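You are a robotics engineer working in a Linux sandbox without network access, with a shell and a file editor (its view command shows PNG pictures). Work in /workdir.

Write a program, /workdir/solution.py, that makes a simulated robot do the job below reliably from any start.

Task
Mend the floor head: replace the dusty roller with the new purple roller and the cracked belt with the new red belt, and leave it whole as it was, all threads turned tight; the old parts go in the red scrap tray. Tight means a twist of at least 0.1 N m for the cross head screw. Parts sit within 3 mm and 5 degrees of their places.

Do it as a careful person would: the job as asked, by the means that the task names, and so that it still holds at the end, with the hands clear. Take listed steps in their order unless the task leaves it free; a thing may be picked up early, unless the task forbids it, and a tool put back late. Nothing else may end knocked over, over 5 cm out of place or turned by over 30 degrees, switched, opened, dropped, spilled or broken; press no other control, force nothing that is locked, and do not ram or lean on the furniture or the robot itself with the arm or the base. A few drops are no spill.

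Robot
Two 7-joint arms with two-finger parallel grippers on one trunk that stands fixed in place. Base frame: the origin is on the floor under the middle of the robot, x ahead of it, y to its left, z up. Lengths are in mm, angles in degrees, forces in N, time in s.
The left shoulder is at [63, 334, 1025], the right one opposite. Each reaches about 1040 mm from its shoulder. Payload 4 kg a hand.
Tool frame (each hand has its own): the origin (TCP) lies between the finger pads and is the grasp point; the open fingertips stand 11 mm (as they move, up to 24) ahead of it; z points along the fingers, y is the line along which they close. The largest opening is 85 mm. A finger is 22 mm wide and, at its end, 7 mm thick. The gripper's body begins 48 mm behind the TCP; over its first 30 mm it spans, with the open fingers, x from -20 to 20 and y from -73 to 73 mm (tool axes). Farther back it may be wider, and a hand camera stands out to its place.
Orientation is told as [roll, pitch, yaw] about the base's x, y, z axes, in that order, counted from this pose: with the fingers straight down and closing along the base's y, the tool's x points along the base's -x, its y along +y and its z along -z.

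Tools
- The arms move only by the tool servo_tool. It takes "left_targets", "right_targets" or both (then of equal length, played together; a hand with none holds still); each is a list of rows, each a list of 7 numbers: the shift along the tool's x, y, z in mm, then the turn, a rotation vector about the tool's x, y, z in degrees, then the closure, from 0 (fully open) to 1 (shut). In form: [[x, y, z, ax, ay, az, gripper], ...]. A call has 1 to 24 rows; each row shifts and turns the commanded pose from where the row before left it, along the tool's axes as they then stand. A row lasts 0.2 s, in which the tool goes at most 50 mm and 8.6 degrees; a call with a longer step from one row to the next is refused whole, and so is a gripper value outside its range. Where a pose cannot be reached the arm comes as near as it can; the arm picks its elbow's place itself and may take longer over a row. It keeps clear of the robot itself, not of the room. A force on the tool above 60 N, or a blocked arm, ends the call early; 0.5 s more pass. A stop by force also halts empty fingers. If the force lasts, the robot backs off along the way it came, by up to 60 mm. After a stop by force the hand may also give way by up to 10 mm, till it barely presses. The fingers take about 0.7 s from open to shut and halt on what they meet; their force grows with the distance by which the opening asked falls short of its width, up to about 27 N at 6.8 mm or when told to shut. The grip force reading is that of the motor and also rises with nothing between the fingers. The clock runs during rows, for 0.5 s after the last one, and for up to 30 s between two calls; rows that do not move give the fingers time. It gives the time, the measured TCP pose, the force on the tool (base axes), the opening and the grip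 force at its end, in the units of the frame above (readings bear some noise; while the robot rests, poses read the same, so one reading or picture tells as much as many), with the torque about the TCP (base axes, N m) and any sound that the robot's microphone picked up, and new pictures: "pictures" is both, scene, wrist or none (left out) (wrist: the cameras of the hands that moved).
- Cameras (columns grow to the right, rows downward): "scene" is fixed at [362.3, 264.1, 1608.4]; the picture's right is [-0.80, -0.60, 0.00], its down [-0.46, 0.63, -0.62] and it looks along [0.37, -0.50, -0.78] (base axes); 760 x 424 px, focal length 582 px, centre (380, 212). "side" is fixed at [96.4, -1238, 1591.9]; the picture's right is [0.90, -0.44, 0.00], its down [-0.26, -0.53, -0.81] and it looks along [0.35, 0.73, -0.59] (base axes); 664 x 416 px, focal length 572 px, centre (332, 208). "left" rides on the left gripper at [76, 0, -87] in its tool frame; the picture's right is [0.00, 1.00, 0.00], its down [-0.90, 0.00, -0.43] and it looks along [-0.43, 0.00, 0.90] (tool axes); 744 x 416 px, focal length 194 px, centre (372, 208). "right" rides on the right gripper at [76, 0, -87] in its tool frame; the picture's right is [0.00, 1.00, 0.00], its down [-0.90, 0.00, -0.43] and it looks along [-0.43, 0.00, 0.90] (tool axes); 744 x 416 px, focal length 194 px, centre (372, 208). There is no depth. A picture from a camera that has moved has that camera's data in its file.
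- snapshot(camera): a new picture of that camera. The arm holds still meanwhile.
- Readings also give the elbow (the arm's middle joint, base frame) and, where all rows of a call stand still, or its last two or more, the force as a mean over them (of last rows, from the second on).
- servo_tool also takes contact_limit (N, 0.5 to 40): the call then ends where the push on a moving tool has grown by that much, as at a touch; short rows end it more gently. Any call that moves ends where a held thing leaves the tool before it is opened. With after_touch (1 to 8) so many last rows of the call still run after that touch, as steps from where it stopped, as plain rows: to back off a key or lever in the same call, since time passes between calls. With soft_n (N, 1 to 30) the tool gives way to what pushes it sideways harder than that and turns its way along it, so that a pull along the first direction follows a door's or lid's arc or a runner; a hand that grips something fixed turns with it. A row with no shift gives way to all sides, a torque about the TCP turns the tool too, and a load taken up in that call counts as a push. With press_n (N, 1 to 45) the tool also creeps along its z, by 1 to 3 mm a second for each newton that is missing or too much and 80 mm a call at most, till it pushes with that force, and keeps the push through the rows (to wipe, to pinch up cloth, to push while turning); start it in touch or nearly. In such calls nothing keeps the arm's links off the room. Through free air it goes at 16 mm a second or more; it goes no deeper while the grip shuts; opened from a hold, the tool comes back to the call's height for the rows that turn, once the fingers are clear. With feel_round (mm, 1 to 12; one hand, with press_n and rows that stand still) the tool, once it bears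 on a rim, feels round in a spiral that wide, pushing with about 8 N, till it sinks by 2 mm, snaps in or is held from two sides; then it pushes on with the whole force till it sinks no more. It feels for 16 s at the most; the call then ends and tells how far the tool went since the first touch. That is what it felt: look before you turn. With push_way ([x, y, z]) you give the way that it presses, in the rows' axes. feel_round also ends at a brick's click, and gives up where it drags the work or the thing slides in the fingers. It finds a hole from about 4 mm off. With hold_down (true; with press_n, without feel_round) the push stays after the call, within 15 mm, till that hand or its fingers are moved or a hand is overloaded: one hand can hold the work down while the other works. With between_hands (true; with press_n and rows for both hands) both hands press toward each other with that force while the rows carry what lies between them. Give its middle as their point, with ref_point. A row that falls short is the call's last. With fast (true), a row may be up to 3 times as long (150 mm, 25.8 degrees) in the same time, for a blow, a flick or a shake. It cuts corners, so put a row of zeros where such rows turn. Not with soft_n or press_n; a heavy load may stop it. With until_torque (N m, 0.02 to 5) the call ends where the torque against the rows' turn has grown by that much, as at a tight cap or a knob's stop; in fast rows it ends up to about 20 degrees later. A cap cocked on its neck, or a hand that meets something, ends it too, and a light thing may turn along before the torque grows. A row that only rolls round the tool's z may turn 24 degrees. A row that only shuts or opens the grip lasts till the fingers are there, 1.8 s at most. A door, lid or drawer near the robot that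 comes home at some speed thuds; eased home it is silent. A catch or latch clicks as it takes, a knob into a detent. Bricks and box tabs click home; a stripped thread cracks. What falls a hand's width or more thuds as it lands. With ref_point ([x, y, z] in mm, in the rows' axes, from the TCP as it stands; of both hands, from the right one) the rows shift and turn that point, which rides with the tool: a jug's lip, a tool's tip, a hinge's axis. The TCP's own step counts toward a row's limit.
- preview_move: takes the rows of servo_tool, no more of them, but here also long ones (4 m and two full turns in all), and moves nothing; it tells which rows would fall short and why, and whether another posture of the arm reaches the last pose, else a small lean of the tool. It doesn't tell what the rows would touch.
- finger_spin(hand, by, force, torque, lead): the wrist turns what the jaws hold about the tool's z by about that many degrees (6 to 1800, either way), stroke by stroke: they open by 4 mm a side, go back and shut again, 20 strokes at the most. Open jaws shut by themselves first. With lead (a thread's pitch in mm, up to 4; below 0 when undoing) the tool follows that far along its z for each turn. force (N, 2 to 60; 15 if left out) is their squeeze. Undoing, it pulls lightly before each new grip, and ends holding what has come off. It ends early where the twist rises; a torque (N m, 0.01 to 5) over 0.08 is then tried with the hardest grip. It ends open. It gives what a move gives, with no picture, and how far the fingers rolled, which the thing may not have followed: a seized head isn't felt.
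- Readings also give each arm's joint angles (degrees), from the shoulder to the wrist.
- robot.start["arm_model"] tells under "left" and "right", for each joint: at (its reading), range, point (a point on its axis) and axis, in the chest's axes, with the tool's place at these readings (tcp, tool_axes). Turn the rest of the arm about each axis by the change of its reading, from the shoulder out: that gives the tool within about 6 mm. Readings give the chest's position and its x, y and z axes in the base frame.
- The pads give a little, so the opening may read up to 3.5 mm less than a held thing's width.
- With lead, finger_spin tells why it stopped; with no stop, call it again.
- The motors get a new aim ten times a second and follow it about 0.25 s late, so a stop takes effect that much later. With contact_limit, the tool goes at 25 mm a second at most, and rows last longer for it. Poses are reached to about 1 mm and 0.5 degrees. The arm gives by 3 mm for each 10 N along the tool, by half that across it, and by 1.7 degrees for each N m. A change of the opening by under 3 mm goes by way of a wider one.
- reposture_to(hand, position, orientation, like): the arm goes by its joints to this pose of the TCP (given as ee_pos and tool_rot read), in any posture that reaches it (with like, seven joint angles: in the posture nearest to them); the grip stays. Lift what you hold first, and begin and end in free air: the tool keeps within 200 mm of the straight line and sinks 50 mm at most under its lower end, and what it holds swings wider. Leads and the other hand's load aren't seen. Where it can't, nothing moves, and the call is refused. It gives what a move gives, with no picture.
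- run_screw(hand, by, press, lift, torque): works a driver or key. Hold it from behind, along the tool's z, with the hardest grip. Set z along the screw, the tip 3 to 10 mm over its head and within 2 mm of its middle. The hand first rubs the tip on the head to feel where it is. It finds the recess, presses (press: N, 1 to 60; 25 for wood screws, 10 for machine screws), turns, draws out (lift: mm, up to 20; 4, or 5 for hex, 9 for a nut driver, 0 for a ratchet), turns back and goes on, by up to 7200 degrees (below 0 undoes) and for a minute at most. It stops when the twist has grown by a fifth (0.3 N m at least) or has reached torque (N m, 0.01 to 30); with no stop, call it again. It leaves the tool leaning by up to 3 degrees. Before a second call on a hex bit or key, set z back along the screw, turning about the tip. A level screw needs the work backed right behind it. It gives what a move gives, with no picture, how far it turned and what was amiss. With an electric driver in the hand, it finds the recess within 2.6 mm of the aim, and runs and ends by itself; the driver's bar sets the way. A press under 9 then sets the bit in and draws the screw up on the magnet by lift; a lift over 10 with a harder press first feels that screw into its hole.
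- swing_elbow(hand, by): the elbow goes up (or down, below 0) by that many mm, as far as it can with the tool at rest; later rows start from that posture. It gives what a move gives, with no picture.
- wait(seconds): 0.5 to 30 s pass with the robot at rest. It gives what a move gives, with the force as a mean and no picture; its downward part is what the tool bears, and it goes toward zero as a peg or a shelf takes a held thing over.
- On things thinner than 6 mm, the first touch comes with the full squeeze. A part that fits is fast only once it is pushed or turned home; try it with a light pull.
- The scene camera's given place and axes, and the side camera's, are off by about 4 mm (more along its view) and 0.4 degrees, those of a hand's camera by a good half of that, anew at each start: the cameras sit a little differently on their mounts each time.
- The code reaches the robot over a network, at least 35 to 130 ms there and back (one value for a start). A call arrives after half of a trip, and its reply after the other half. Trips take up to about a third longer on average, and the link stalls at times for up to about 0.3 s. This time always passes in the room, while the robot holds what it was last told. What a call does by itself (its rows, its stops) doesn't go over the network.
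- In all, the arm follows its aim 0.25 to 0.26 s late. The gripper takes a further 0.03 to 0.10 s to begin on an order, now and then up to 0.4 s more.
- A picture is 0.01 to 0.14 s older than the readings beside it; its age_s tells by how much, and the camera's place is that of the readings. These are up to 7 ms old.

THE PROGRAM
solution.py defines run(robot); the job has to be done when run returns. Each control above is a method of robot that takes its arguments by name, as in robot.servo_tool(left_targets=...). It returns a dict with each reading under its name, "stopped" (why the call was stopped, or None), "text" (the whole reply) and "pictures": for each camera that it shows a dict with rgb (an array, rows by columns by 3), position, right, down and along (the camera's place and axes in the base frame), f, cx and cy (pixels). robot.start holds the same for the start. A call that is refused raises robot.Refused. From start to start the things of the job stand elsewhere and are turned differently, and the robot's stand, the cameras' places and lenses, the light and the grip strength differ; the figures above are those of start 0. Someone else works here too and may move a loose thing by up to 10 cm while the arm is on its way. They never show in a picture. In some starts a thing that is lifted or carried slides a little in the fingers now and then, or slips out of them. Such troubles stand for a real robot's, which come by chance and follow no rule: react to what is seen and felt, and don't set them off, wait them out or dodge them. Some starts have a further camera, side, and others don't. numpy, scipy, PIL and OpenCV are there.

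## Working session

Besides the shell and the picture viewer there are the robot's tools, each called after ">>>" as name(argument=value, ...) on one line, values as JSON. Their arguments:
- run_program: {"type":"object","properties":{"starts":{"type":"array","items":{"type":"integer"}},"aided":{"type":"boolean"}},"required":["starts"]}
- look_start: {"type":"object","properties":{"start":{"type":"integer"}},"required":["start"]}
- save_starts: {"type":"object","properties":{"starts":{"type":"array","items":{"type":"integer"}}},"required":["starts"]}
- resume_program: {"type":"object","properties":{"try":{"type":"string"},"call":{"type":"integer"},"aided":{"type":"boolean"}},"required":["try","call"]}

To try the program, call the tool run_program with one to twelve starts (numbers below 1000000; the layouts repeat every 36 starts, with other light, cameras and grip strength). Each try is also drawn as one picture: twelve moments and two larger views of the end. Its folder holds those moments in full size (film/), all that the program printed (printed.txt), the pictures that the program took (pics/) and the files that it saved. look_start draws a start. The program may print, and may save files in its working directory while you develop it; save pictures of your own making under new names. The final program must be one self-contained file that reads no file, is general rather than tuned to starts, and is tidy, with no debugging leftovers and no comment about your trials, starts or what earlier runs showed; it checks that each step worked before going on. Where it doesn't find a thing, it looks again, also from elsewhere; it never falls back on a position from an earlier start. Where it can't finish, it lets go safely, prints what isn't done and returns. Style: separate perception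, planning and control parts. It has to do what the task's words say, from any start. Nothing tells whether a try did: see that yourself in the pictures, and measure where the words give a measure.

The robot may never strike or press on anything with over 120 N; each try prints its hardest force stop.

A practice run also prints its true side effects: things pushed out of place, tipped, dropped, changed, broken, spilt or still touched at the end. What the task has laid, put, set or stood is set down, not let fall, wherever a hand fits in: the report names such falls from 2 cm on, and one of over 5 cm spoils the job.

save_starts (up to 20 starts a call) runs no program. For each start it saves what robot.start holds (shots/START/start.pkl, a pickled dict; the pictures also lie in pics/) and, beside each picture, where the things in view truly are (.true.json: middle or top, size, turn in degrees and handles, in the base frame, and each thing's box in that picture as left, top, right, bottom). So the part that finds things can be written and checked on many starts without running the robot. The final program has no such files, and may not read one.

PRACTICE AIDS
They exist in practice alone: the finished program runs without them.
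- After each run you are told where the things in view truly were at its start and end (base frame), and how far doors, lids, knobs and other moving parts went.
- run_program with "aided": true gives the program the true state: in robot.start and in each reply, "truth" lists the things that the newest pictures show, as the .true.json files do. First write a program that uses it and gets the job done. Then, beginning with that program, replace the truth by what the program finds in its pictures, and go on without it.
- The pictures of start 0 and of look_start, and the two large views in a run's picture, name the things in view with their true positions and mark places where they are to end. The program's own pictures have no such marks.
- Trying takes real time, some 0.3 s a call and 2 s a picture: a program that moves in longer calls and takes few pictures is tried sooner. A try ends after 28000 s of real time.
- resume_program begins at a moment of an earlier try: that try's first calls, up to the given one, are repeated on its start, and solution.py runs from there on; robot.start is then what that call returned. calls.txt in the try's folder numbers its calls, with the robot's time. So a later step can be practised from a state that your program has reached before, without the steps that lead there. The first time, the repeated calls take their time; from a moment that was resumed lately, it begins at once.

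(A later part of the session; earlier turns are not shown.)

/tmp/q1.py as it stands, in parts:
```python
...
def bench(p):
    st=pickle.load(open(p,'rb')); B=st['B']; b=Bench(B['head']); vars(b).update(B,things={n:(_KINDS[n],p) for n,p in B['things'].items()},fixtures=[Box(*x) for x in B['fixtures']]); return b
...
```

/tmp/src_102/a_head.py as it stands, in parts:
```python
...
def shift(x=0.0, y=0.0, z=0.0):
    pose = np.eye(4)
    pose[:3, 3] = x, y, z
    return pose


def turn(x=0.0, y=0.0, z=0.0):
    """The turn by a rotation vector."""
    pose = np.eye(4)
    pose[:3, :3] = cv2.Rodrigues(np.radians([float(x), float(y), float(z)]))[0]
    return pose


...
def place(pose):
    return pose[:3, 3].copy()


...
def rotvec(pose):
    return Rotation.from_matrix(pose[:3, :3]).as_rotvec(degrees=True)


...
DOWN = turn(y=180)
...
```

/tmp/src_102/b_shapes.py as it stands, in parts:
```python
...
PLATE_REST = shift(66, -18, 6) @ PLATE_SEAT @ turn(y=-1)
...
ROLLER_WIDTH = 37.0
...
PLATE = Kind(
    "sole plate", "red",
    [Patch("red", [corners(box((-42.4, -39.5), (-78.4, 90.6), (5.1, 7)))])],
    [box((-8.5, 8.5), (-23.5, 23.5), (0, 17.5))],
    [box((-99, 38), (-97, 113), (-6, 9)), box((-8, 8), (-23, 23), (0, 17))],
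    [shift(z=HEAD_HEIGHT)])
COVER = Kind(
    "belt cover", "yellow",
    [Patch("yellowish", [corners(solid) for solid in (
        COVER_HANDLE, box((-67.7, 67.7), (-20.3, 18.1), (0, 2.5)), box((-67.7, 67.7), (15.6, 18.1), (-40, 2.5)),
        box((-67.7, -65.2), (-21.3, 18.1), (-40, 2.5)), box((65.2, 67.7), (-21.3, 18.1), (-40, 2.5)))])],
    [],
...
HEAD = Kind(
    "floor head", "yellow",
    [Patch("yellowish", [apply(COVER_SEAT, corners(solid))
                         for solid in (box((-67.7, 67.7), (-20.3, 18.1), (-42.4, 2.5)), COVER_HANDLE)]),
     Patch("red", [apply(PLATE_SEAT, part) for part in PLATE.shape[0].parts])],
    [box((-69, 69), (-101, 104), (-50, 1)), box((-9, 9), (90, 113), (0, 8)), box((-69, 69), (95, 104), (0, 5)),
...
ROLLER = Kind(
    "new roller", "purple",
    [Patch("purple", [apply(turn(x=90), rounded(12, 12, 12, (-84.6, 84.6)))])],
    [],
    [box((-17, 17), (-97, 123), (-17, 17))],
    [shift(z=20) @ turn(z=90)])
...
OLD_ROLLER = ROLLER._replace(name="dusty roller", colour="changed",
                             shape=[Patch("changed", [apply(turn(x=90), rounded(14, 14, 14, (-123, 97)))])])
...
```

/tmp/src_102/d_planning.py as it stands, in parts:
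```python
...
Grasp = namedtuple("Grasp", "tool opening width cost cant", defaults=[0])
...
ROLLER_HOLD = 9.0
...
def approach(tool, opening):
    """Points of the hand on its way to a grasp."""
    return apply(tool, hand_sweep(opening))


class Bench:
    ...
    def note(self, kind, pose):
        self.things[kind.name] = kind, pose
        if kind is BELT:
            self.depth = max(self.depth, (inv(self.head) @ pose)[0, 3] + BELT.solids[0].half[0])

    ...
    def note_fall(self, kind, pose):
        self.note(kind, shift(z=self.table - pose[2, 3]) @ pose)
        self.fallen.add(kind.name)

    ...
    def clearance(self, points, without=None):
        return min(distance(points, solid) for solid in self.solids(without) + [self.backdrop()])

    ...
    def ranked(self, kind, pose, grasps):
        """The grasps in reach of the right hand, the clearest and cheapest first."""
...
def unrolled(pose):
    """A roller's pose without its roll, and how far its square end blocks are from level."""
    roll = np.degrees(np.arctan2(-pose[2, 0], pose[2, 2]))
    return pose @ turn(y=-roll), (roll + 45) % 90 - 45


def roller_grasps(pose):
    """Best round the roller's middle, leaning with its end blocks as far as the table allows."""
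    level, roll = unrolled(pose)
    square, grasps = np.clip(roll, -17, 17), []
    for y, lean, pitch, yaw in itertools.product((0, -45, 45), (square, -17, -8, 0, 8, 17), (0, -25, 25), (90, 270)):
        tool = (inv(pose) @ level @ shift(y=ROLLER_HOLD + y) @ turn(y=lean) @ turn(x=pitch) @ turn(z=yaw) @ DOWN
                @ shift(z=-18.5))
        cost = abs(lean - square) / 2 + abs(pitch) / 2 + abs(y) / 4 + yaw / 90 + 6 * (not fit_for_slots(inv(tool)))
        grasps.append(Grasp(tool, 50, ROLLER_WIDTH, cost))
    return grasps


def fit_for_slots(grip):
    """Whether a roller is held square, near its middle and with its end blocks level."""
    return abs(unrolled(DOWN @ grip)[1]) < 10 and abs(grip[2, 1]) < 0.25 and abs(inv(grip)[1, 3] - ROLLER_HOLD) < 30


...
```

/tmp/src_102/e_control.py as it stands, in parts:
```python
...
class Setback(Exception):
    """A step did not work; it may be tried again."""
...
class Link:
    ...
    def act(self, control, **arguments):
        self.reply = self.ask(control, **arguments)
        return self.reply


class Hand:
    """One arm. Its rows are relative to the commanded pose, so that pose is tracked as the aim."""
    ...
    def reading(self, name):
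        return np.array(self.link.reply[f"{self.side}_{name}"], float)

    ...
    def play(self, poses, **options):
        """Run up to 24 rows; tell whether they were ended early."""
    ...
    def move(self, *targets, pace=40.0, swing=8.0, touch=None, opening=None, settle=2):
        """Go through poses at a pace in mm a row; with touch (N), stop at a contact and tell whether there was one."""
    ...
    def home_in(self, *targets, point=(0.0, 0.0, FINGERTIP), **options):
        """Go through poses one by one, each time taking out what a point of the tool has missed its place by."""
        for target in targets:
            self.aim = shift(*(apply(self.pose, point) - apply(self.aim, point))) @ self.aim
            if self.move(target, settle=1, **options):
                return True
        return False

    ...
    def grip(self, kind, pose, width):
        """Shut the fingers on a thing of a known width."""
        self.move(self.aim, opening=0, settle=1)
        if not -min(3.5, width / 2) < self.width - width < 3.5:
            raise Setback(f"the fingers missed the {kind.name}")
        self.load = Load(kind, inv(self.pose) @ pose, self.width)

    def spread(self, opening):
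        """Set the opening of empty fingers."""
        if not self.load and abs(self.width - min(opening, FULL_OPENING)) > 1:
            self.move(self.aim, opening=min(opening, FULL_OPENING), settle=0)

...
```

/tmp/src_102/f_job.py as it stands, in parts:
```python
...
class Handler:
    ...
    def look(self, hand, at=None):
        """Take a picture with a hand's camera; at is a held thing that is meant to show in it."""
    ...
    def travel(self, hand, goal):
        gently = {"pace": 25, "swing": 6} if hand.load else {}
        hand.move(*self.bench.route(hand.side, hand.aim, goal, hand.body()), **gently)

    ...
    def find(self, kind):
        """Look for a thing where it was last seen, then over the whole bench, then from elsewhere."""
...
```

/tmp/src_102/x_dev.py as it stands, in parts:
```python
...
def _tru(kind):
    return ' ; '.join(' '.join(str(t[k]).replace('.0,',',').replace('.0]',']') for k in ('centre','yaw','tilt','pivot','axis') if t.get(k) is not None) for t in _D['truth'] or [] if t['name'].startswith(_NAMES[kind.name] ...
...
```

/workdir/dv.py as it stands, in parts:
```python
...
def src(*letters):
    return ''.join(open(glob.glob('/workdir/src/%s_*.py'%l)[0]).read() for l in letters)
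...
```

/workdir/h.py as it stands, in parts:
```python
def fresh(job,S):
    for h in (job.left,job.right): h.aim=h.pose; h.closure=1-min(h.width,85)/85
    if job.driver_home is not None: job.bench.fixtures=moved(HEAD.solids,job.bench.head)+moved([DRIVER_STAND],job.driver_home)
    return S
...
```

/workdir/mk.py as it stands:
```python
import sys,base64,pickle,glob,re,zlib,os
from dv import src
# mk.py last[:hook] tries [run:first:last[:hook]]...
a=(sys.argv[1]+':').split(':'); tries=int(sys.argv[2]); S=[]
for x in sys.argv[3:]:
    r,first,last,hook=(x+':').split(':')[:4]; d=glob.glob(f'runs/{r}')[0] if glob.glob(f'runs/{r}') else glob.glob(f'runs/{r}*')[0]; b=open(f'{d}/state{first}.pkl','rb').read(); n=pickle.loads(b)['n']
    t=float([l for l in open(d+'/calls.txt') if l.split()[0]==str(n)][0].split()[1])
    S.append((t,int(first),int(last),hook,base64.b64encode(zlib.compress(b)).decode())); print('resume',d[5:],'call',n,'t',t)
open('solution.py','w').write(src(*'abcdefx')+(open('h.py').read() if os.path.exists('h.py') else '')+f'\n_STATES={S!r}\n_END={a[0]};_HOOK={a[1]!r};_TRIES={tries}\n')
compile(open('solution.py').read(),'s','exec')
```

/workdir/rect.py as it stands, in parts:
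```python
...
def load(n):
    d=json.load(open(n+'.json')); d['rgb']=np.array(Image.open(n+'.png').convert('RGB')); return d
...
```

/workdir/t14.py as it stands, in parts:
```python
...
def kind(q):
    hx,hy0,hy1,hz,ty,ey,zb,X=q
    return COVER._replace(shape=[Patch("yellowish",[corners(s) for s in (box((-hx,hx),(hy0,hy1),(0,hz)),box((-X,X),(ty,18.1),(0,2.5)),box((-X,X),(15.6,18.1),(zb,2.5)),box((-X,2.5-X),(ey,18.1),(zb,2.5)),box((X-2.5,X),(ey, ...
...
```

>>> run_program(starts=[428], aided=true)

```text
start 428: the program ran to its end; ended at 71 s after 30 calls; force stops 0; side effects: none; picture: runs/105_start428/film.png
truly, at the start (base frame, mm): purple roller middle [552.0, -248.0, 743.0], turned -90.0 degrees; red belt middle [584.0, -435.0, 741.0], turned -90.0 degrees; yellow belt cover middle [685.0, -146.0, 767.0], turned -90.0 degrees; grey sole plate middle [685.0, -263.0, 786.0], turned -90.0 degrees; cross head screw middle [693.0, -188.0, 781.0], turned -90.0 degrees; cross head screw middle [741.0, -205.0, 781.0], turned -90.0 degrees; dusty roller middle [647.0, -253.0, 760.0], turned -90.0 degrees; scrap top [658.0, -570.0, 724.0], turned -90.0 degrees; electric cross screwdriver middle [829.0, -460.0, 879.0], turned -90.0 degrees; red scrap tray middle [658.0, -570.0, 732.0], turned -90.0 degrees
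truly, at the end (base frame, mm): purple roller middle [552.0, -248.0, 743.0], turned -90.0 degrees; red belt middle [584.0, -435.0, 741.0], turned -90.0 degrees; yellow belt cover middle [685.0, -146.0, 767.0], turned -90.0 degrees; grey sole plate middle [685.0, -263.0, 786.0], turned -90.0 degrees; cross head screw middle [693.0, -188.0, 781.0], turned -90.0 degrees; cross head screw middle [693.0, -354.0, 781.0], turned -90.0 degrees; cross head screw middle [741.0, -205.0, 781.0], turned -90.0 degrees; cross head screw middle [741.0, -340.0, 781.0], turned -90.0 degrees; dusty roller middle [647.0, -253.0, 760.0], turned -90.0 degrees; scrap top [658.0, -570.0, 724.0], turned -90.0 degrees; blue mailer right front ear middle [477.0, 461.0, 721.0], turned to -0.0 degrees (shut 90.0, open 0.0); blue mailer right inner wall middle [560.0, 381.0, 721.0], turned to 0.0 degrees (shut 90.0, open 0.0); blue mailer right wall top middle [560.0, 415.0, 721.0], turned to 0.0 degrees (shut 90.0, open 0.0); blue mailer right outer wall middle [560.0, 450.0, 721.0], turned to -0.0 degrees (shut 90.0, open 0.0); electric cross screwdriver middle [829.0, -460.0, 879.0], turned -90.0 degrees; red scrap tray middle [658.0, -570.0, 732.0], turned -90.0 degrees
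truly, parts that move: blue mailer right front ear turns from 90 (shut) to 0 (open) degrees: -0 at the start, -0 to -0 on the way, -0 at the end; blue mailer right wall top turns from 90 (shut) to 0 (open) degrees: 0 at the start, 0 to 0 on the way, 0 at the end; blue mailer right inner wall turns from 90 (shut) to 0 (open) degrees: 0 at the start, 0 to 0 on the way, 0 at the end; blue mailer right outer wall turns from 90 (shut) to 0 (open) degrees: -0 at the start, -0 to -0 on the way, -0 at the end; blue mailer front wall turns from 90 (shut) to 0 (open) degrees: 0 at the start, 0 to 0 on the way, 0 at the end; blue mailer right back ear turns from 90 (shut) to 0 (open) degrees: 0 at the start, 0 to 0 on the way, 0 at the end; way bar (green end pushed in: it drives in; red: o slides from -5 (shut) to 5 (open) mm: -5 at the start, -5 to -5 on the way, -5 at the end; electric cross screwdriver shaft turns from 0 (shut) to 360 (open) degrees: 0 at the start, 0 to 0 on the way, 0 at the end
ok 0
```

```bash
cd /workdir; cat >> h.py <<'EOF'

def wedge_setup(job):
    fresh(job,None); b=job.bench
    b.note(PLATE,b.head@PLATE_REST); b.note(COVER,shift(644,-38,760)); b.note_fall(ROLLER,b.pose(ROLLER))
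    job.tight=[False]*4

def wedged(job,S):
    wedge_setup(job); hand=job.right
    pose=job.find(ROLLER); level,roll=unrolled(pose); note('IN HEAD',place(inv(job.bench.head)@pose),rotvec(level),roll)
    for lean,opening,aside in ((-17,50,0),(-17,41,0),(-24,41,0),(-28,41,0),(-32,41,0),(-28,44,0),(-32,44,0),(-36,42,0)):
        target=level@shift(y=ROLLER_HOLD)@turn(y=lean)@shift(x=aside)@turn(z=90)@DOWN@shift(z=-18.5)
        start,*way=(target@shift(z=-back) for back in (75,45,28,0))
        hand.spread(opening); job.travel(hand,start)
        t=hand.home_in(*way,pace=5,touch=3)
        note('TRY',lean,opening,aside,t,place(inv(target)@hand.pose),hand.reading('contact_force'),hand.reading('moment'),hand.width,'model gap %.1f'%job.bench.clearance(approach(target,opening),ROLLER))
        job.look(hand); note(_tru(ROLLER))
        hand.move(start,pace=8)
EOF
python mk.py 1 7 105_start428:1:1:wedged
```

```text
resume 105_start428 call 30 t 71.1/workdir/mk.py:6: DeprecationWarning: Pickle, copy, and deepcopy support will be removed from itertools in Python 3.14.
  r,first,last,hook=(x+':').split(':')[:4]; d=glob.glob(f'runs/{r}')[0] if glob.glob(f'runs/{r}') else glob.glob(f'runs/{r}*')[0]; b=open(f'{d}/state{first}.pkl','rb').read(); n=pickle.loads(b)['n']
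```

>>> resume_program(try="104_start428", call=236, aided=true)

```text
start 428: the program ran to its end; ended at 559 s after 60 calls; force stops 0; side effects: none; picture: runs/106_start428/film.png
truly, at the start (base frame, mm): purple roller middle [552.0, -248.0, 743.0], turned -90.0 degrees; red belt middle [584.0, -435.0, 741.0], turned -90.0 degrees; yellow belt cover middle [685.0, -146.0, 767.0], turned -90.0 degrees; grey sole plate middle [685.0, -263.0, 786.0], turned -90.0 degrees; cross head screw middle [693.0, -188.0, 781.0], turned -90.0 degrees; cross head screw middle [741.0, -205.0, 781.0], turned -90.0 degrees; dusty roller middle [647.0, -253.0, 760.0], turned -90.0 degrees; scrap top [658.0, -570.0, 724.0], turned -90.0 degrees; electric cross screwdriver middle [829.0, -460.0, 879.0], turned -90.0 degrees; red scrap tray middle [658.0, -570.0, 732.0], turned -90.0 degrees
truly, at the end (base frame, mm): purple roller middle [590.0, -247.0, 738.0], turned -91.0 degrees; red belt middle [584.0, -435.0, 741.0], turned -90.0 degrees; yellow belt cover middle [644.0, -41.0, 747.0], turned -90.0 degrees; grey sole plate middle [751.0, -281.0, 792.0], turned -90.0 degrees; cross head screw middle [757.0, -207.0, 787.0], turned 178.0 degrees; cross head screw middle [758.0, -373.0, 787.0], turned -173.0 degrees; cross head screw middle [805.0, -223.0, 788.0], turned 34.0 degrees; cross head screw middle [806.0, -358.0, 788.0], turned 103.0 degrees; dusty roller middle [660.0, -593.0, 742.0], turned 0.0 degrees; cracked belt middle [661.0, -544.0, 737.0], turned -90.0 degrees; scrap top [658.0, -571.0, 724.0], turned -90.0 degrees; blue mailer right front ear middle [477.0, 461.0, 721.0], turned to -0.0 degrees (shut 90.0, open 0.0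); blue mailer right inner wall middle [560.0, 381.0, 721.0], turned to 0.0 degrees (shut 90.0, open 0.0); blue mailer right wall top middle [560.0, 415.0, 721.0], turned to 0.0 degrees (shut 90.0, open 0.0); red scrap tray middle [658.0, -571.0, 732.0], turned -90.0 degrees; blue mailer right outer wall middle [560.0, 450.0, 721.0], turned to -0.0 degrees (shut 90.0, open 0.0)
truly, parts that move: blue mailer right front ear turns from 90 (shut) to 0 (open) degrees: -0 at the start, -0 to -0 on the way, -0 at the end; blue mailer right wall top turns from 90 (shut) to 0 (open) degrees: 0 at the start, 0 to 0 on the way, 0 at the end; blue mailer right inner wall turns from 90 (shut) to 0 (open) degrees: 0 at the start, 0 to 0 on the way, 0 at the end; blue mailer right outer wall turns from 90 (shut) to 0 (open) degrees: -0 at the start, -0 to -0 on the way, -0 at the end; blue mailer front wall turns from 90 (shut) to 0 (open) degrees: 0 at the start, 0 to 0 on the way, 0 at the end; blue mailer right back ear turns from 90 (shut) to 0 (open) degrees: 0 at the start, 0 to 0 on the way, 0 at the end; way bar (green end pushed in: it drives in; red: o slides from -5 (shut) to 5 (open) mm: -5 at the start, -5 to -5 on the way, -5 at the end; electric cross screwdriver shaft turns from 0 (shut) to 360 (open) degrees: 12078 at the start, 12078 to 12078 on the way, 12078 at the end
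ok 0
```

```bash
cd /workdir; grep -E "TRY|SPOT|IN HEAD|^\[" runs/106_start428/log.txt | cut -c1-220; cat > /tmp/v.py <<'EOF'
import sys,cv2,numpy as np
d=sys.argv[1]; ims=[cv2.imread(f'{d}/v{int(i):03d}.png') for i in sys.argv[2:]]
while len(ims)%2: ims.append(ims[0]*0)
cv2.imwrite('/tmp/v.png',np.vstack([np.hstack(ims[i:i+2]) for i in range(0,len(ims),2)]))
EOF
python /tmp/v.py runs/106_start428 4 5 7 8 10 11
```

```text
SPOT new roller [ 591.  -247.2  738.8] [  1.4 168.    0.3] | T [590, -247, 738] -91.0 169
IN HEAD [-95.5   8.3 -41.6] [ 0.3 -0.  -0.9] -11.999835939436167
TRY -17 50 0 True [ -0.3  -0.3 -28.1] [ 0.1  0.3 -0.3] [ 0. -0.  0.] 50.3 model gap -8.2
[590, -247, 738] -91.0 169
TRY -17 41 0 True [  0.2   0.4 -14.7] [-2.6 -0.5  1.6] [ 0. -0.  0.] 41.2 model gap -4.3
[590, -247, 738] -91.0 169
TRY -24 41 0 True [-0.2  2.1 -1.7] [-1.   0.2 -0.7] [0. 0. 0.] 41.2 model gap -2.6
[590, -247, 738] -91.0 169
TRY -28 41 0 False [ 1.2  1.5 -0. ] [-0.8 -0.3 -0.5] [-0. -0.  0.] 41.2 model gap -1.5
[590, -247, 738] -91.0 169
TRY -32 41 0 False [ 0.3  1.  -0.3] [ 1.  -0.4 -0.1] [ 0.  0. -0.] 41.2 model gap -0.2
[590, -247, 738] -91.0 169
TRY -28 44 0 True [ 0.6  0.8 -3.9] [-0.8  0.4 -0.1] [-0. -0.  0.] 44.5 model gap -2.6
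[590, -247, 738] -91.0 169
TRY -32 44 0 False [ 0.5  0.6 -1.2] [-0.5 -0.7  0.8] [ 0.  0. -0.] 44.2 model gap -1.3
[590, -247, 738] -91.0 169
TRY -36 42 0 True [ 0.5 -0.2  0.2] [-0.1  0.   0.4] [-0.  0.  0.] 42.2 model gap 0.9
[590, -247, 738] -91.0 169
```

View /tmp/v.png

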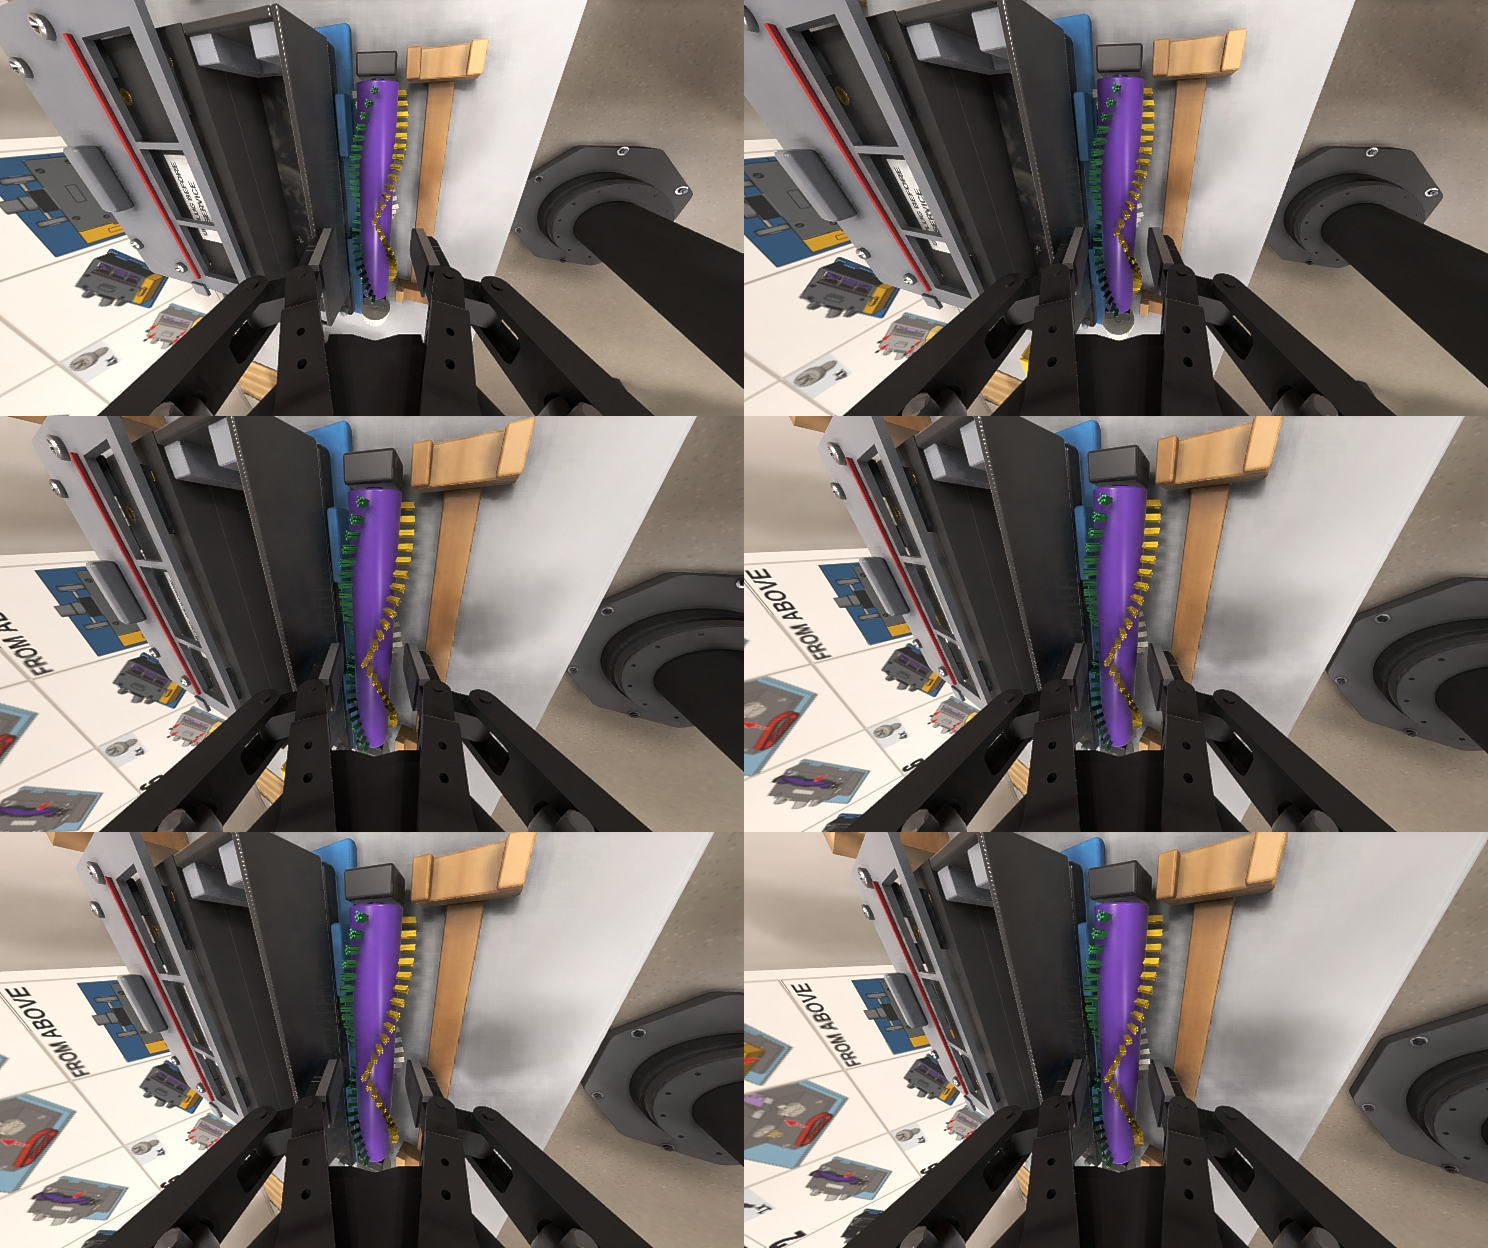

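```bash
cd /workdir; python - <<'EOF'
p='src/d_planning.py'; s=open(p).read()
old=s[s.index('def roller_grasps'):s.index('def fit_for_slots')]
new='''def roller_grasps(pose):
    """Best round the roller's middle, leaning with its end blocks; close to a wall, leaning far and barely open."""
    level, roll = unrolled(pose)
    square, grasps = np.clip(roll, -17, 17), []
    leans = [(lean, 50) for lean in (square, -17, -8, 0, 8, 17)] + [(-34, 43), (34, 43)]
    for y, (lean, opening), pitch, yaw in itertools.product((0, -45, 45), leans, (0, -25, 25), (90, 270)):
        tool = (inv(pose) @ level @ shift(y=ROLLER_HOLD + y) @ turn(y=lean) @ turn(x=pitch) @ turn(z=yaw) @ DOWN
                @ shift(z=-18.5))
        cost = abs(lean - square) / 2 + abs(pitch) / 2 + abs(y) / 4 + yaw / 90 + 6 * (not fit_for_slots(inv(tool)))
        grasps.append(Grasp(tool, opening, ROLLER_WIDTH, cost))
    return grasps


'''
open(p,'w').write(s.replace(old,new))
EOF
cat > t26.py <<'EOF'
from dv import *
import warnings; warnings.simplefilter('ignore')
G={'note':lambda *a:None}; exec(src(*'abcdef'),G); globals().update({k:v for k,v in G.items() if k not in('bench',)})
b=bench(G,'105_start428',1); b.note(PLATE,b.head@PLATE_REST); b.note(COVER,shift(644,-38,760))
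for x,y,yaw in ((-94,8,0),(-99,8,0),(-104,8,0),(-110,8,7),(-133,7,0),(-172,0,180),(-96,-40,180)):
  for roll in (-35,-12,15,40):
    pose=b.head@shift(x,y,-41.5)@turn(z=yaw)@turn(y=roll); b.note(ROLLER,pose)
    R=b.ranked(ROLLER,pose,roller_grasps(pose))[:3]
    print(x,y,yaw,roll,[ 'lean %.0f pitch %.0f y %.0f op %d gap %.1f'%(np.degrees(np.arcsin(-(pose@g.tool)[0,2])),np.degrees(np.arcsin(g.tool[1,2])),g.tool[1,3],g.opening,b.clearance(approach(pose@g.tool,g.opening),ROLLER)) for g in R])
EOF
python t26.py
for d in runs/09[78]_start* runs/10[234]_start*; do s=${d##*start}; echo "$((s%36)) $s $(grep -c ' wait' $d/calls.txt)"; done | sort -n | awk '{a[$1]=a[$1]" "$2":"$3} END{for(k in a) print k,a[k]}' | sort -n | tr '\n' ';'
cat >> h.py <<'EOF'

def wedged2(job,S):
    wedge_setup(job)
    return [S[0]]+S[7:]
EOF
python mk.py 1 7 105_start428:1:2:wedged2 2>/dev/null
```

```text
-94 8 0 -35 ['lean -34 pitch 0 y 9 op 43 gap -1.4', 'lean -34 pitch -0 y 9 op 43 gap -1.4', 'lean -17 pitch 0 y 9 op 50 gap -9.4']
-94 8 0 -12 ['lean -34 pitch 0 y 9 op 43 gap -1.4', 'lean -34 pitch -0 y 9 op 43 gap -1.4', 'lean -17 pitch 0 y 9 op 50 gap -9.4']
-94 8 0 15 ['lean -34 pitch 0 y 9 op 43 gap -1.4', 'lean -34 pitch -0 y 9 op 43 gap -1.4', 'lean -17 pitch 0 y 9 op 50 gap -9.4']
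-94 8 0 40 ['lean -34 pitch 0 y 9 op 43 gap -1.4', 'lean -34 pitch -0 y 9 op 43 gap -1.4', 'lean -17 pitch 0 y 9 op 50 gap -9.4']
-99 8 0 -35 ['lean -34 pitch 0 y 9 op 43 gap 3.6', 'lean -34 pitch -0 y 9 op 43 gap 3.6', 'lean -17 pitch 0 y 9 op 50 gap -4.4']
-99 8 0 -12 ['lean -34 pitch 0 y 9 op 43 gap 3.6', 'lean -34 pitch -0 y 9 op 43 gap 3.6', 'lean -17 pitch 0 y 9 op 50 gap -4.4']
-99 8 0 15 ['lean -34 pitch 0 y 9 op 43 gap 3.6', 'lean -34 pitch -0 y 9 op 43 gap 3.6', 'lean -17 pitch 0 y 9 op 50 gap -4.4']
-99 8 0 40 ['lean -34 pitch 0 y 9 op 43 gap 3.6', 'lean -34 pitch -0 y 9 op 43 gap 3.6', 'lean -17 pitch 0 y 9 op 50 gap -4.4']
-104 8 0 -35 ['lean -34 pitch 0 y 9 op 43 gap 8.6', 'lean -34 pitch -0 y 9 op 43 gap 8.6', 'lean -17 pitch 0 y 9 op 50 gap 0.6']
-104 8 0 -12 ['lean -17 pitch 0 y 9 op 50 gap 0.6', 'lean -12 pitch 0 y 9 op 50 gap -0.5', 'lean -17 pitch -0 y 9 op 50 gap 0.6']
-104 8 0 15 ['lean -17 pitch 0 y 9 op 50 gap 0.6', 'lean -34 pitch 0 y 9 op 43 gap 8.6', 'lean -17 pitch -0 y 9 op 50 gap 0.6']
-104 8 0 40 ['lean -17 pitch 0 y 9 op 50 gap 0.6', 'lean -34 pitch 0 y 9 op 43 gap 8.6', 'lean -17 pitch -0 y 9 op 50 gap 0.6']
-110 8 7 -35 ['lean -17 pitch 0 y 9 op 50 gap 6.4', 'lean -17 pitch 0 y 9 op 50 gap 6.4', 'lean -34 pitch 0 y 9 op 43 gap 14.6']
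-110 8 7 -12 ['lean -17 pitch 0 y 9 op 50 gap 6.4', 'lean -12 pitch 0 y 9 op 50 gap 1.4', 'lean -17 pitch -0 y 9 op 50 gap 6.4']
-110 8 7 15 ['lean -17 pitch 0 y 9 op 50 gap 6.4', 'lean -17 pitch -0 y 9 op 50 gap 6.4', 'lean -34 pitch 0 y 9 op 43 gap 14.6']
-110 8 7 40 ['lean -17 pitch 0 y 9 op 50 gap 6.4', 'lean -17 pitch -0 y 9 op 50 gap 6.4', 'lean -34 pitch 0 y 9 op 43 gap 14.6']
-133 7 0 -35 ['lean -17 pitch 0 y 9 op 50 gap 29.1', 'lean -17 pitch 0 y 9 op 50 gap 29.1', 'lean -17 pitch -0 y 9 op 50 gap 29.1']
-133 7 0 -12 ['lean -12 pitch 0 y 9 op 50 gap 25.0', 'lean -12 pitch -0 y 9 op 50 gap 25.0', 'lean -8 pitch 0 y 9 op 50 gap 21.7']
-133 7 0 15 ['lean 8 pitch 0 y 9 op 50 gap 5.9', 'lean 15 pitch 0 y 9 op 50 gap 0.6', 'lean 8 pitch -0 y 9 op 50 gap 5.9']
-133 7 0 40 ['lean 8 pitch 0 y 9 op 50 gap 5.9', 'lean 8 pitch -0 y 9 op 50 gap 5.9', 'lean -0 pitch 0 y 9 op 50 gap 13.3']
-172 0 180 -35 ['lean 17 pitch 0 y 9 op 50 gap 24.7', 'lean 17 pitch 0 y 9 op 50 gap 24.7', 'lean 17 pitch -0 y 9 op 50 gap 24.7']
-172 0 180 -12 ['lean 17 pitch 0 y 9 op 50 gap 24.7', 'lean 12 pitch 0 y 9 op 50 gap 32.7', 'lean 17 pitch -0 y 9 op 50 gap 24.7']
-172 0 180 15 ['lean -15 pitch 0 y 9 op 50 gap 63.2', 'lean -17 pitch 0 y 9 op 50 gap 64.1', 'lean -15 pitch -0 y 9 op 50 gap 63.2']
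-172 0 180 40 ['lean -17 pitch 0 y 9 op 50 gap 64.1', 'lean -17 pitch 0 y 9 op 50 gap 64.1', 'lean -17 pitch -0 y 9 op 50 gap 64.1']
-96 -40 180 -35 ['lean -34 pitch 0 y -36 op 43 gap 0.6', 'lean -34 pitch -0 y -36 op 43 gap 0.6', 'lean -17 pitch 0 y 9 op 50 gap -7.4']
-96 -40 180 -12 ['lean -34 pitch 0 y -36 op 43 gap 0.6', 'lean -34 pitch -0 y -36 op 43 gap 0.6', 'lean -17 pitch 0 y 9 op 50 gap -7.4']
-96 -40 180 15 ['lean -15 pitch 0 y 9 op 50 gap -7.9', 'lean -17 pitch 0 y 9 op 50 gap -7.4', 'lean -15 pitch -0 y 9 op 50 gap -7.9']
-96 -40 180 40 ['lean -34 pitch 0 y 9 op 43 gap 0.6', 'lean -34 pitch 0 y -36 op 43 gap 0.6', 'lean -34 pitch -0 y 9 op 43 gap 0.6']
0  324:0 360:1 396:0;1  253:0 397:0;2  254:0 290:0;3  291:0;4  220:0 400:0;5  401:0;6  222:0 402:0;7  223:0 403:0;8  224:0 404:0;9  225:0 297:2;10  262:0 298:0;11  227:1 407:0;12  228:0 408:2;13  229:0 409:0;14  230:0 410:0;15  267:1 303:0;16  232:1 304:5;17  233:1 413:0;18  234:2 414:0;19  235:0 415:0;20  272:0 272:8 308:2;21  273:0 417:0;22  310:0;23  311:0;24  420:1;25  313:0;26  422:1;27  423:0;28  280:0 424:0;29  317:0;30  282:0 426:0;31  427:0;32  428:6;33  429:1;34  286:2 430:0;resume 105_start428 call 30 t 71.1
```

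>>> resume_program(try="104_start428", call=236, aided=true)

```text
start 428: the program ran to its end; ended at 687 s after 117 calls; force stops 0; side effects: none; picture: runs/107_start428/film.png
truly, at the start (base frame, mm): purple roller middle [552.0, -248.0, 743.0], turned -90.0 degrees; red belt middle [584.0, -435.0, 741.0], turned -90.0 degrees; yellow belt cover middle [685.0, -146.0, 767.0], turned -90.0 degrees; grey sole plate middle [685.0, -263.0, 786.0], turned -90.0 degrees; cross head screw middle [693.0, -188.0, 781.0], turned -90.0 degrees; cross head screw middle [741.0, -205.0, 781.0], turned -90.0 degrees; dusty roller middle [647.0, -253.0, 760.0], turned -90.0 degrees; scrap top [658.0, -570.0, 724.0], turned -90.0 degrees; electric cross screwdriver middle [829.0, -460.0, 879.0], turned -90.0 degrees; red scrap tray middle [658.0, -570.0, 732.0], turned -90.0 degrees
truly, at the end (base frame, mm): purple roller middle [647.0, -253.0, 760.0], turned -90.0 degrees; red belt middle [584.0, -435.0, 741.0], turned -90.0 degrees; yellow belt cover middle [644.0, -41.0, 747.0], turned -90.0 degrees; grey sole plate middle [751.0, -281.0, 792.0], turned -90.0 degrees; cross head screw middle [757.0, -207.0, 787.0], turned 178.0 degrees; cross head screw middle [805.0, -223.0, 788.0], turned 34.0 degrees; dusty roller middle [660.0, -593.0, 742.0], turned 0.0 degrees; cracked belt middle [661.0, -544.0, 737.0], turned -90.0 degrees; scrap top [658.0, -571.0, 724.0], turned -90.0 degrees; leaflet middle [917.0, -105.0, 868.0], turned -90.0 degrees; electric cross screwdriver middle [829.0, -462.0, 879.0], turned -90.0 degrees; blue mailer right front ear middle [477.0, 461.0, 721.0], turned to -0.0 degrees (shut 90.0, open 0.0);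 blue mailer right inner wall middle [560.0, 381.0, 721.0], turned to 0.0 degrees (shut 90.0, open 0.0); blue mailer right wall top middle [560.0, 415.0, 721.0], turned to 0.0 degrees (shut 90.0, open 0.0); blue mailer right outer wall middle [560.0, 450.0, 721.0], turned to -0.0 degrees (shut 90.0, open 0.0); blue mailer front wall middle [475.0, 580.0, 721.0], turned to 0.0 degrees (shut 90.0, open 0.0)
truly, parts that move: blue mailer right front ear turns from 90 (shut) to 0 (open) degrees: -0 at the start, -0 to -0 on the way, -0 at the end; way bar (green end pushed in: it drives in; red: o slides from -5 (shut) to 5 (open) mm: -5 at the start, -5 to -5 on the way, -5 at the end; blue mailer right inner wall turns from 90 (shut) to 0 (open) degrees: 0 at the start, 0 to 0 on the way, 0 at the end; blue mailer right wall top turns from 90 (shut) to 0 (open) degrees: 0 at the start, 0 to 0 on the way, 0 at the end; blue mailer right outer wall turns from 90 (shut) to 0 (open) degrees: -0 at the start, -0 to -0 on the way, -0 at the end; blue mailer front wall turns from 90 (shut) to 0 (open) degrees: 0 at the start, 0 to 0 on the way, 0 at the end; electric cross screwdriver shaft turns from 0 (shut) to 360 (open) degrees: 12078 at the start, 12078 to 12078 on the way, 12078 at the end; blue mailer right back ear turns from 90 (shut) to 0 (open) degrees: 0 at the start, 0 to 0 on the way, 0 at the end
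ok 0
```

```bash
cd /workdir; grep -E "^(SPOT|GAUGE|SETBACK|roller|press|STEP)|touch" runs/107_start428/log.txt | cut -c1-190
```

```text
STEP 1 fit the new roller call 30 t 456.8 real 0
SPOT new roller [ 590.8 -247.1  738.8] [  1.5 169.5   0. ] | T [590, -247, 738] -91.0 169
45 r 7 c 580.2,-250.5,755.5   -34,-0.1,89.2 F -0.3,-1,-0.5 M 0,0.01,0.02 w 43.3 row 7: touch J 54,65,64,125,-125,47,0
GAUGE new roller [ 591.  -245.8  784.7] [  0.2 166.    1.9] d [ 0.7  0.9 -1.5] [-1.4 -3.5 -0.6] 0.54 149 | T [592, -247, 783] -90.0 168
SPOT belt cover [645.2 -41.9 747.9] [0.  0.  0.4] | T [644, -41, 747] -90.0 0
58 r 19 c 636.5,64.7,762   -20.1,1.3,179.8 F -0.5,-0.7,-1 M 0.01,0.06,0 w 36.0 row 14: touch J 44,67,44,61,-66,66,6
SPOT new roller [635.   83.  738.2] [ 109.7 -109.3   30.9] | T [633, 83, 738] 0.0 146
GAUGE new roller [632.2  84.  783. ] [ 107.4 -107.1   36.1] d [ 0.3  0.9 -0.5] [1.2 4.5 0.8] 0.68 187 | T [631, 84, 782] 0.0 146
SPOT belt cover [645.2 -41.8 747.7] [0.  0.  0.3] | T [644, -41, 747] -90.0 0
84 r 19 c 640.1,66.3,758.5   -20.2,-1.4,-179.3 F -0.4,1.3,0.1 M -0.02,0.01,0.01 w 36.4 row 15: touch J 41,68,40,55,-62,68,2
SPOT new roller [634.7  71.7 738.5] [ 123.8 -123.     8.1] | T [633, 71, 739] 0.0 169
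GAUGE new roller [634.4  70.3 784.1] [ 122.5 -121.3   13.6] d [ 0.1  1.  -0.8] [1.3 4.  0.2] 0.67 185 | T [634, 70, 783] 0.0 169
SPOT belt cover [645.4 -41.8 747.4] [0.3 0.6 0.3] | T [644, -41, 747] -90.0 0
110 r 19 c 641,46.7,759   -11.6,-1.2,-179.1 F -0.1,0.1,-1.1 M 0,-0.01,-0.03 w 36.5 row 15: touch J 42,69,41,50,-53,71,-4
SPOT new roller [635.9  50.4 739. ] [-128.   126.5    1.2] | T [634, 51, 739] 1.0 179
GAUGE new roller [635.4  51.4 780.9] [ 127.7 -125.5    2.7] d [0.  1.1 0.1] [1.1 2.5 0. ] 0.64 177 | T [635, 52, 781] 1.0 179
GAUGE new roller [ 649.9 -253.   816.7] [ -1.  180.   -3.2] d [ 0.  -0.5 -0.8] [  0.1 180.   -3.3] 0.47 133 | T [650, -252, 818] -90.0 179
133 r 10 c 646.7,-259.5,814   -2.7,-3.2,90.9 F -0.3,-0.2,-1.1 M 0,0.01,0.06 w 36.7 row 3: touch J 34,61,61,77,-58,71,-57
roller wiggle [-0.8 -2.  29.1]
roller wiggle [-0.6 -0.9 25.3]
roller wiggle [-1.3  0.  24.8]
roller wiggle [-0.6 -1.9 22.4]
roller [-1.1 -1.4 15.9]
143 r 14 c 647,-328.2,802.5   0,0,90.2 F -0.6,-0.8,1.8 M 0.03,-0.01,0 w 0.0 row 12: touch J 27,62,60,74,-54,72,-55
146 r 14 c 649,-203.2,802.5   -0.1,0,90.1 F -0.7,0.4,0.7 M 0.01,0,0.02 w 0.0 row 12: touch J 37,63,59,70,-53,73,-69
press heights new roller [-0.3 -0.3]
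```

View /workdir/runs/107_start428/film.png

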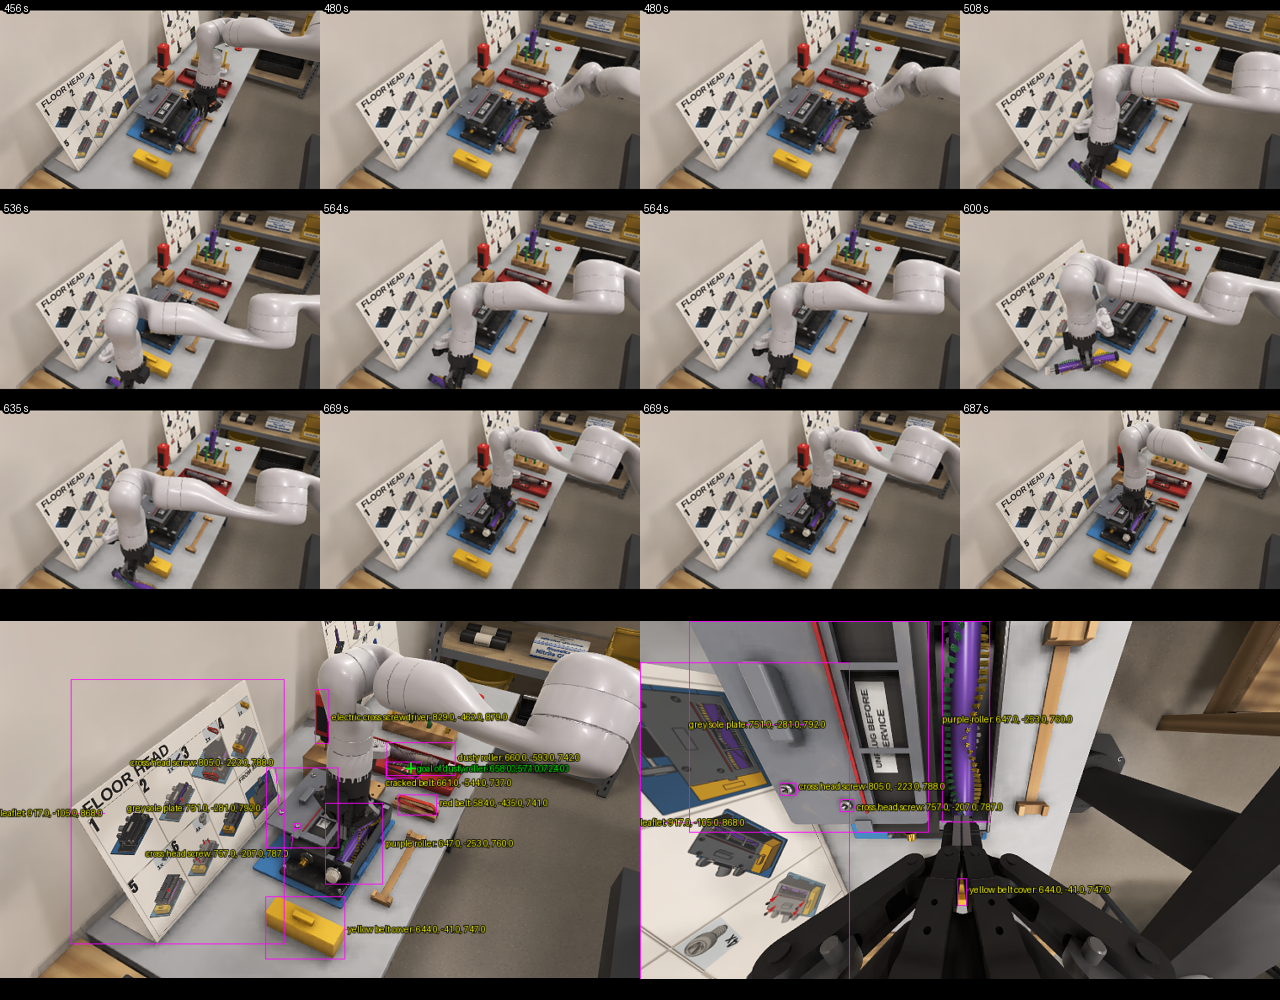

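```bash
cd /workdir; cp -r src /tmp/src_107; cat >> h.py <<'EOF'

def _dropper(job,left,span):
    rng=np.random.default_rng(int(abs(job.link.reply['right_ee_pos'][0]*1000+job.link.reply['left_ee_pos'][1]*10)))
    cnt={}; grip=Hand.grip; play=Hand.play
    def grip2(self,kind,pose,width):
        grip(self,kind,pose,width)
        if self.side=='right':
            cnt.clear()
            if left.get(kind.name): cnt.update(n=int(rng.integers(*span[kind.name])),k=kind.name)
    def play2(self,poses,**o):
        if self.side=='right' and self.load and cnt.get('k')==self.load.kind.name:
            if cnt['n']<len(poses):
                n=cnt['n']; left[cnt.pop('k')]-=1
                rows=self.rows(poses[:n+1]+[poses[n]]*3)
                for r in rows['right_targets'][max(n-1,0):]: r[6]=1-(self.width+9)/85
                self.link.act('servo_tool',**rows); self.aim=poses[n]
                note('DROP',self.load.kind.name,place(self.load_pose))
                self.link.act('servo_tool',**self.rows([self.aim]))
                raise Setback('the DROP of '+self.load.kind.name)
            cnt['n']-=len(poses)
        return play(self,poses,**o)
    Hand.grip=grip2; Hand.play=play2

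def drops(job,S):
    _dropper(job,{OLD_ROLLER.name:1,ROLLER.name:1},{OLD_ROLLER.name:(8,36),ROLLER.name:(8,22)})
    return S
EOF
python mk.py 8:drops 7
```

```text
(no output)
```

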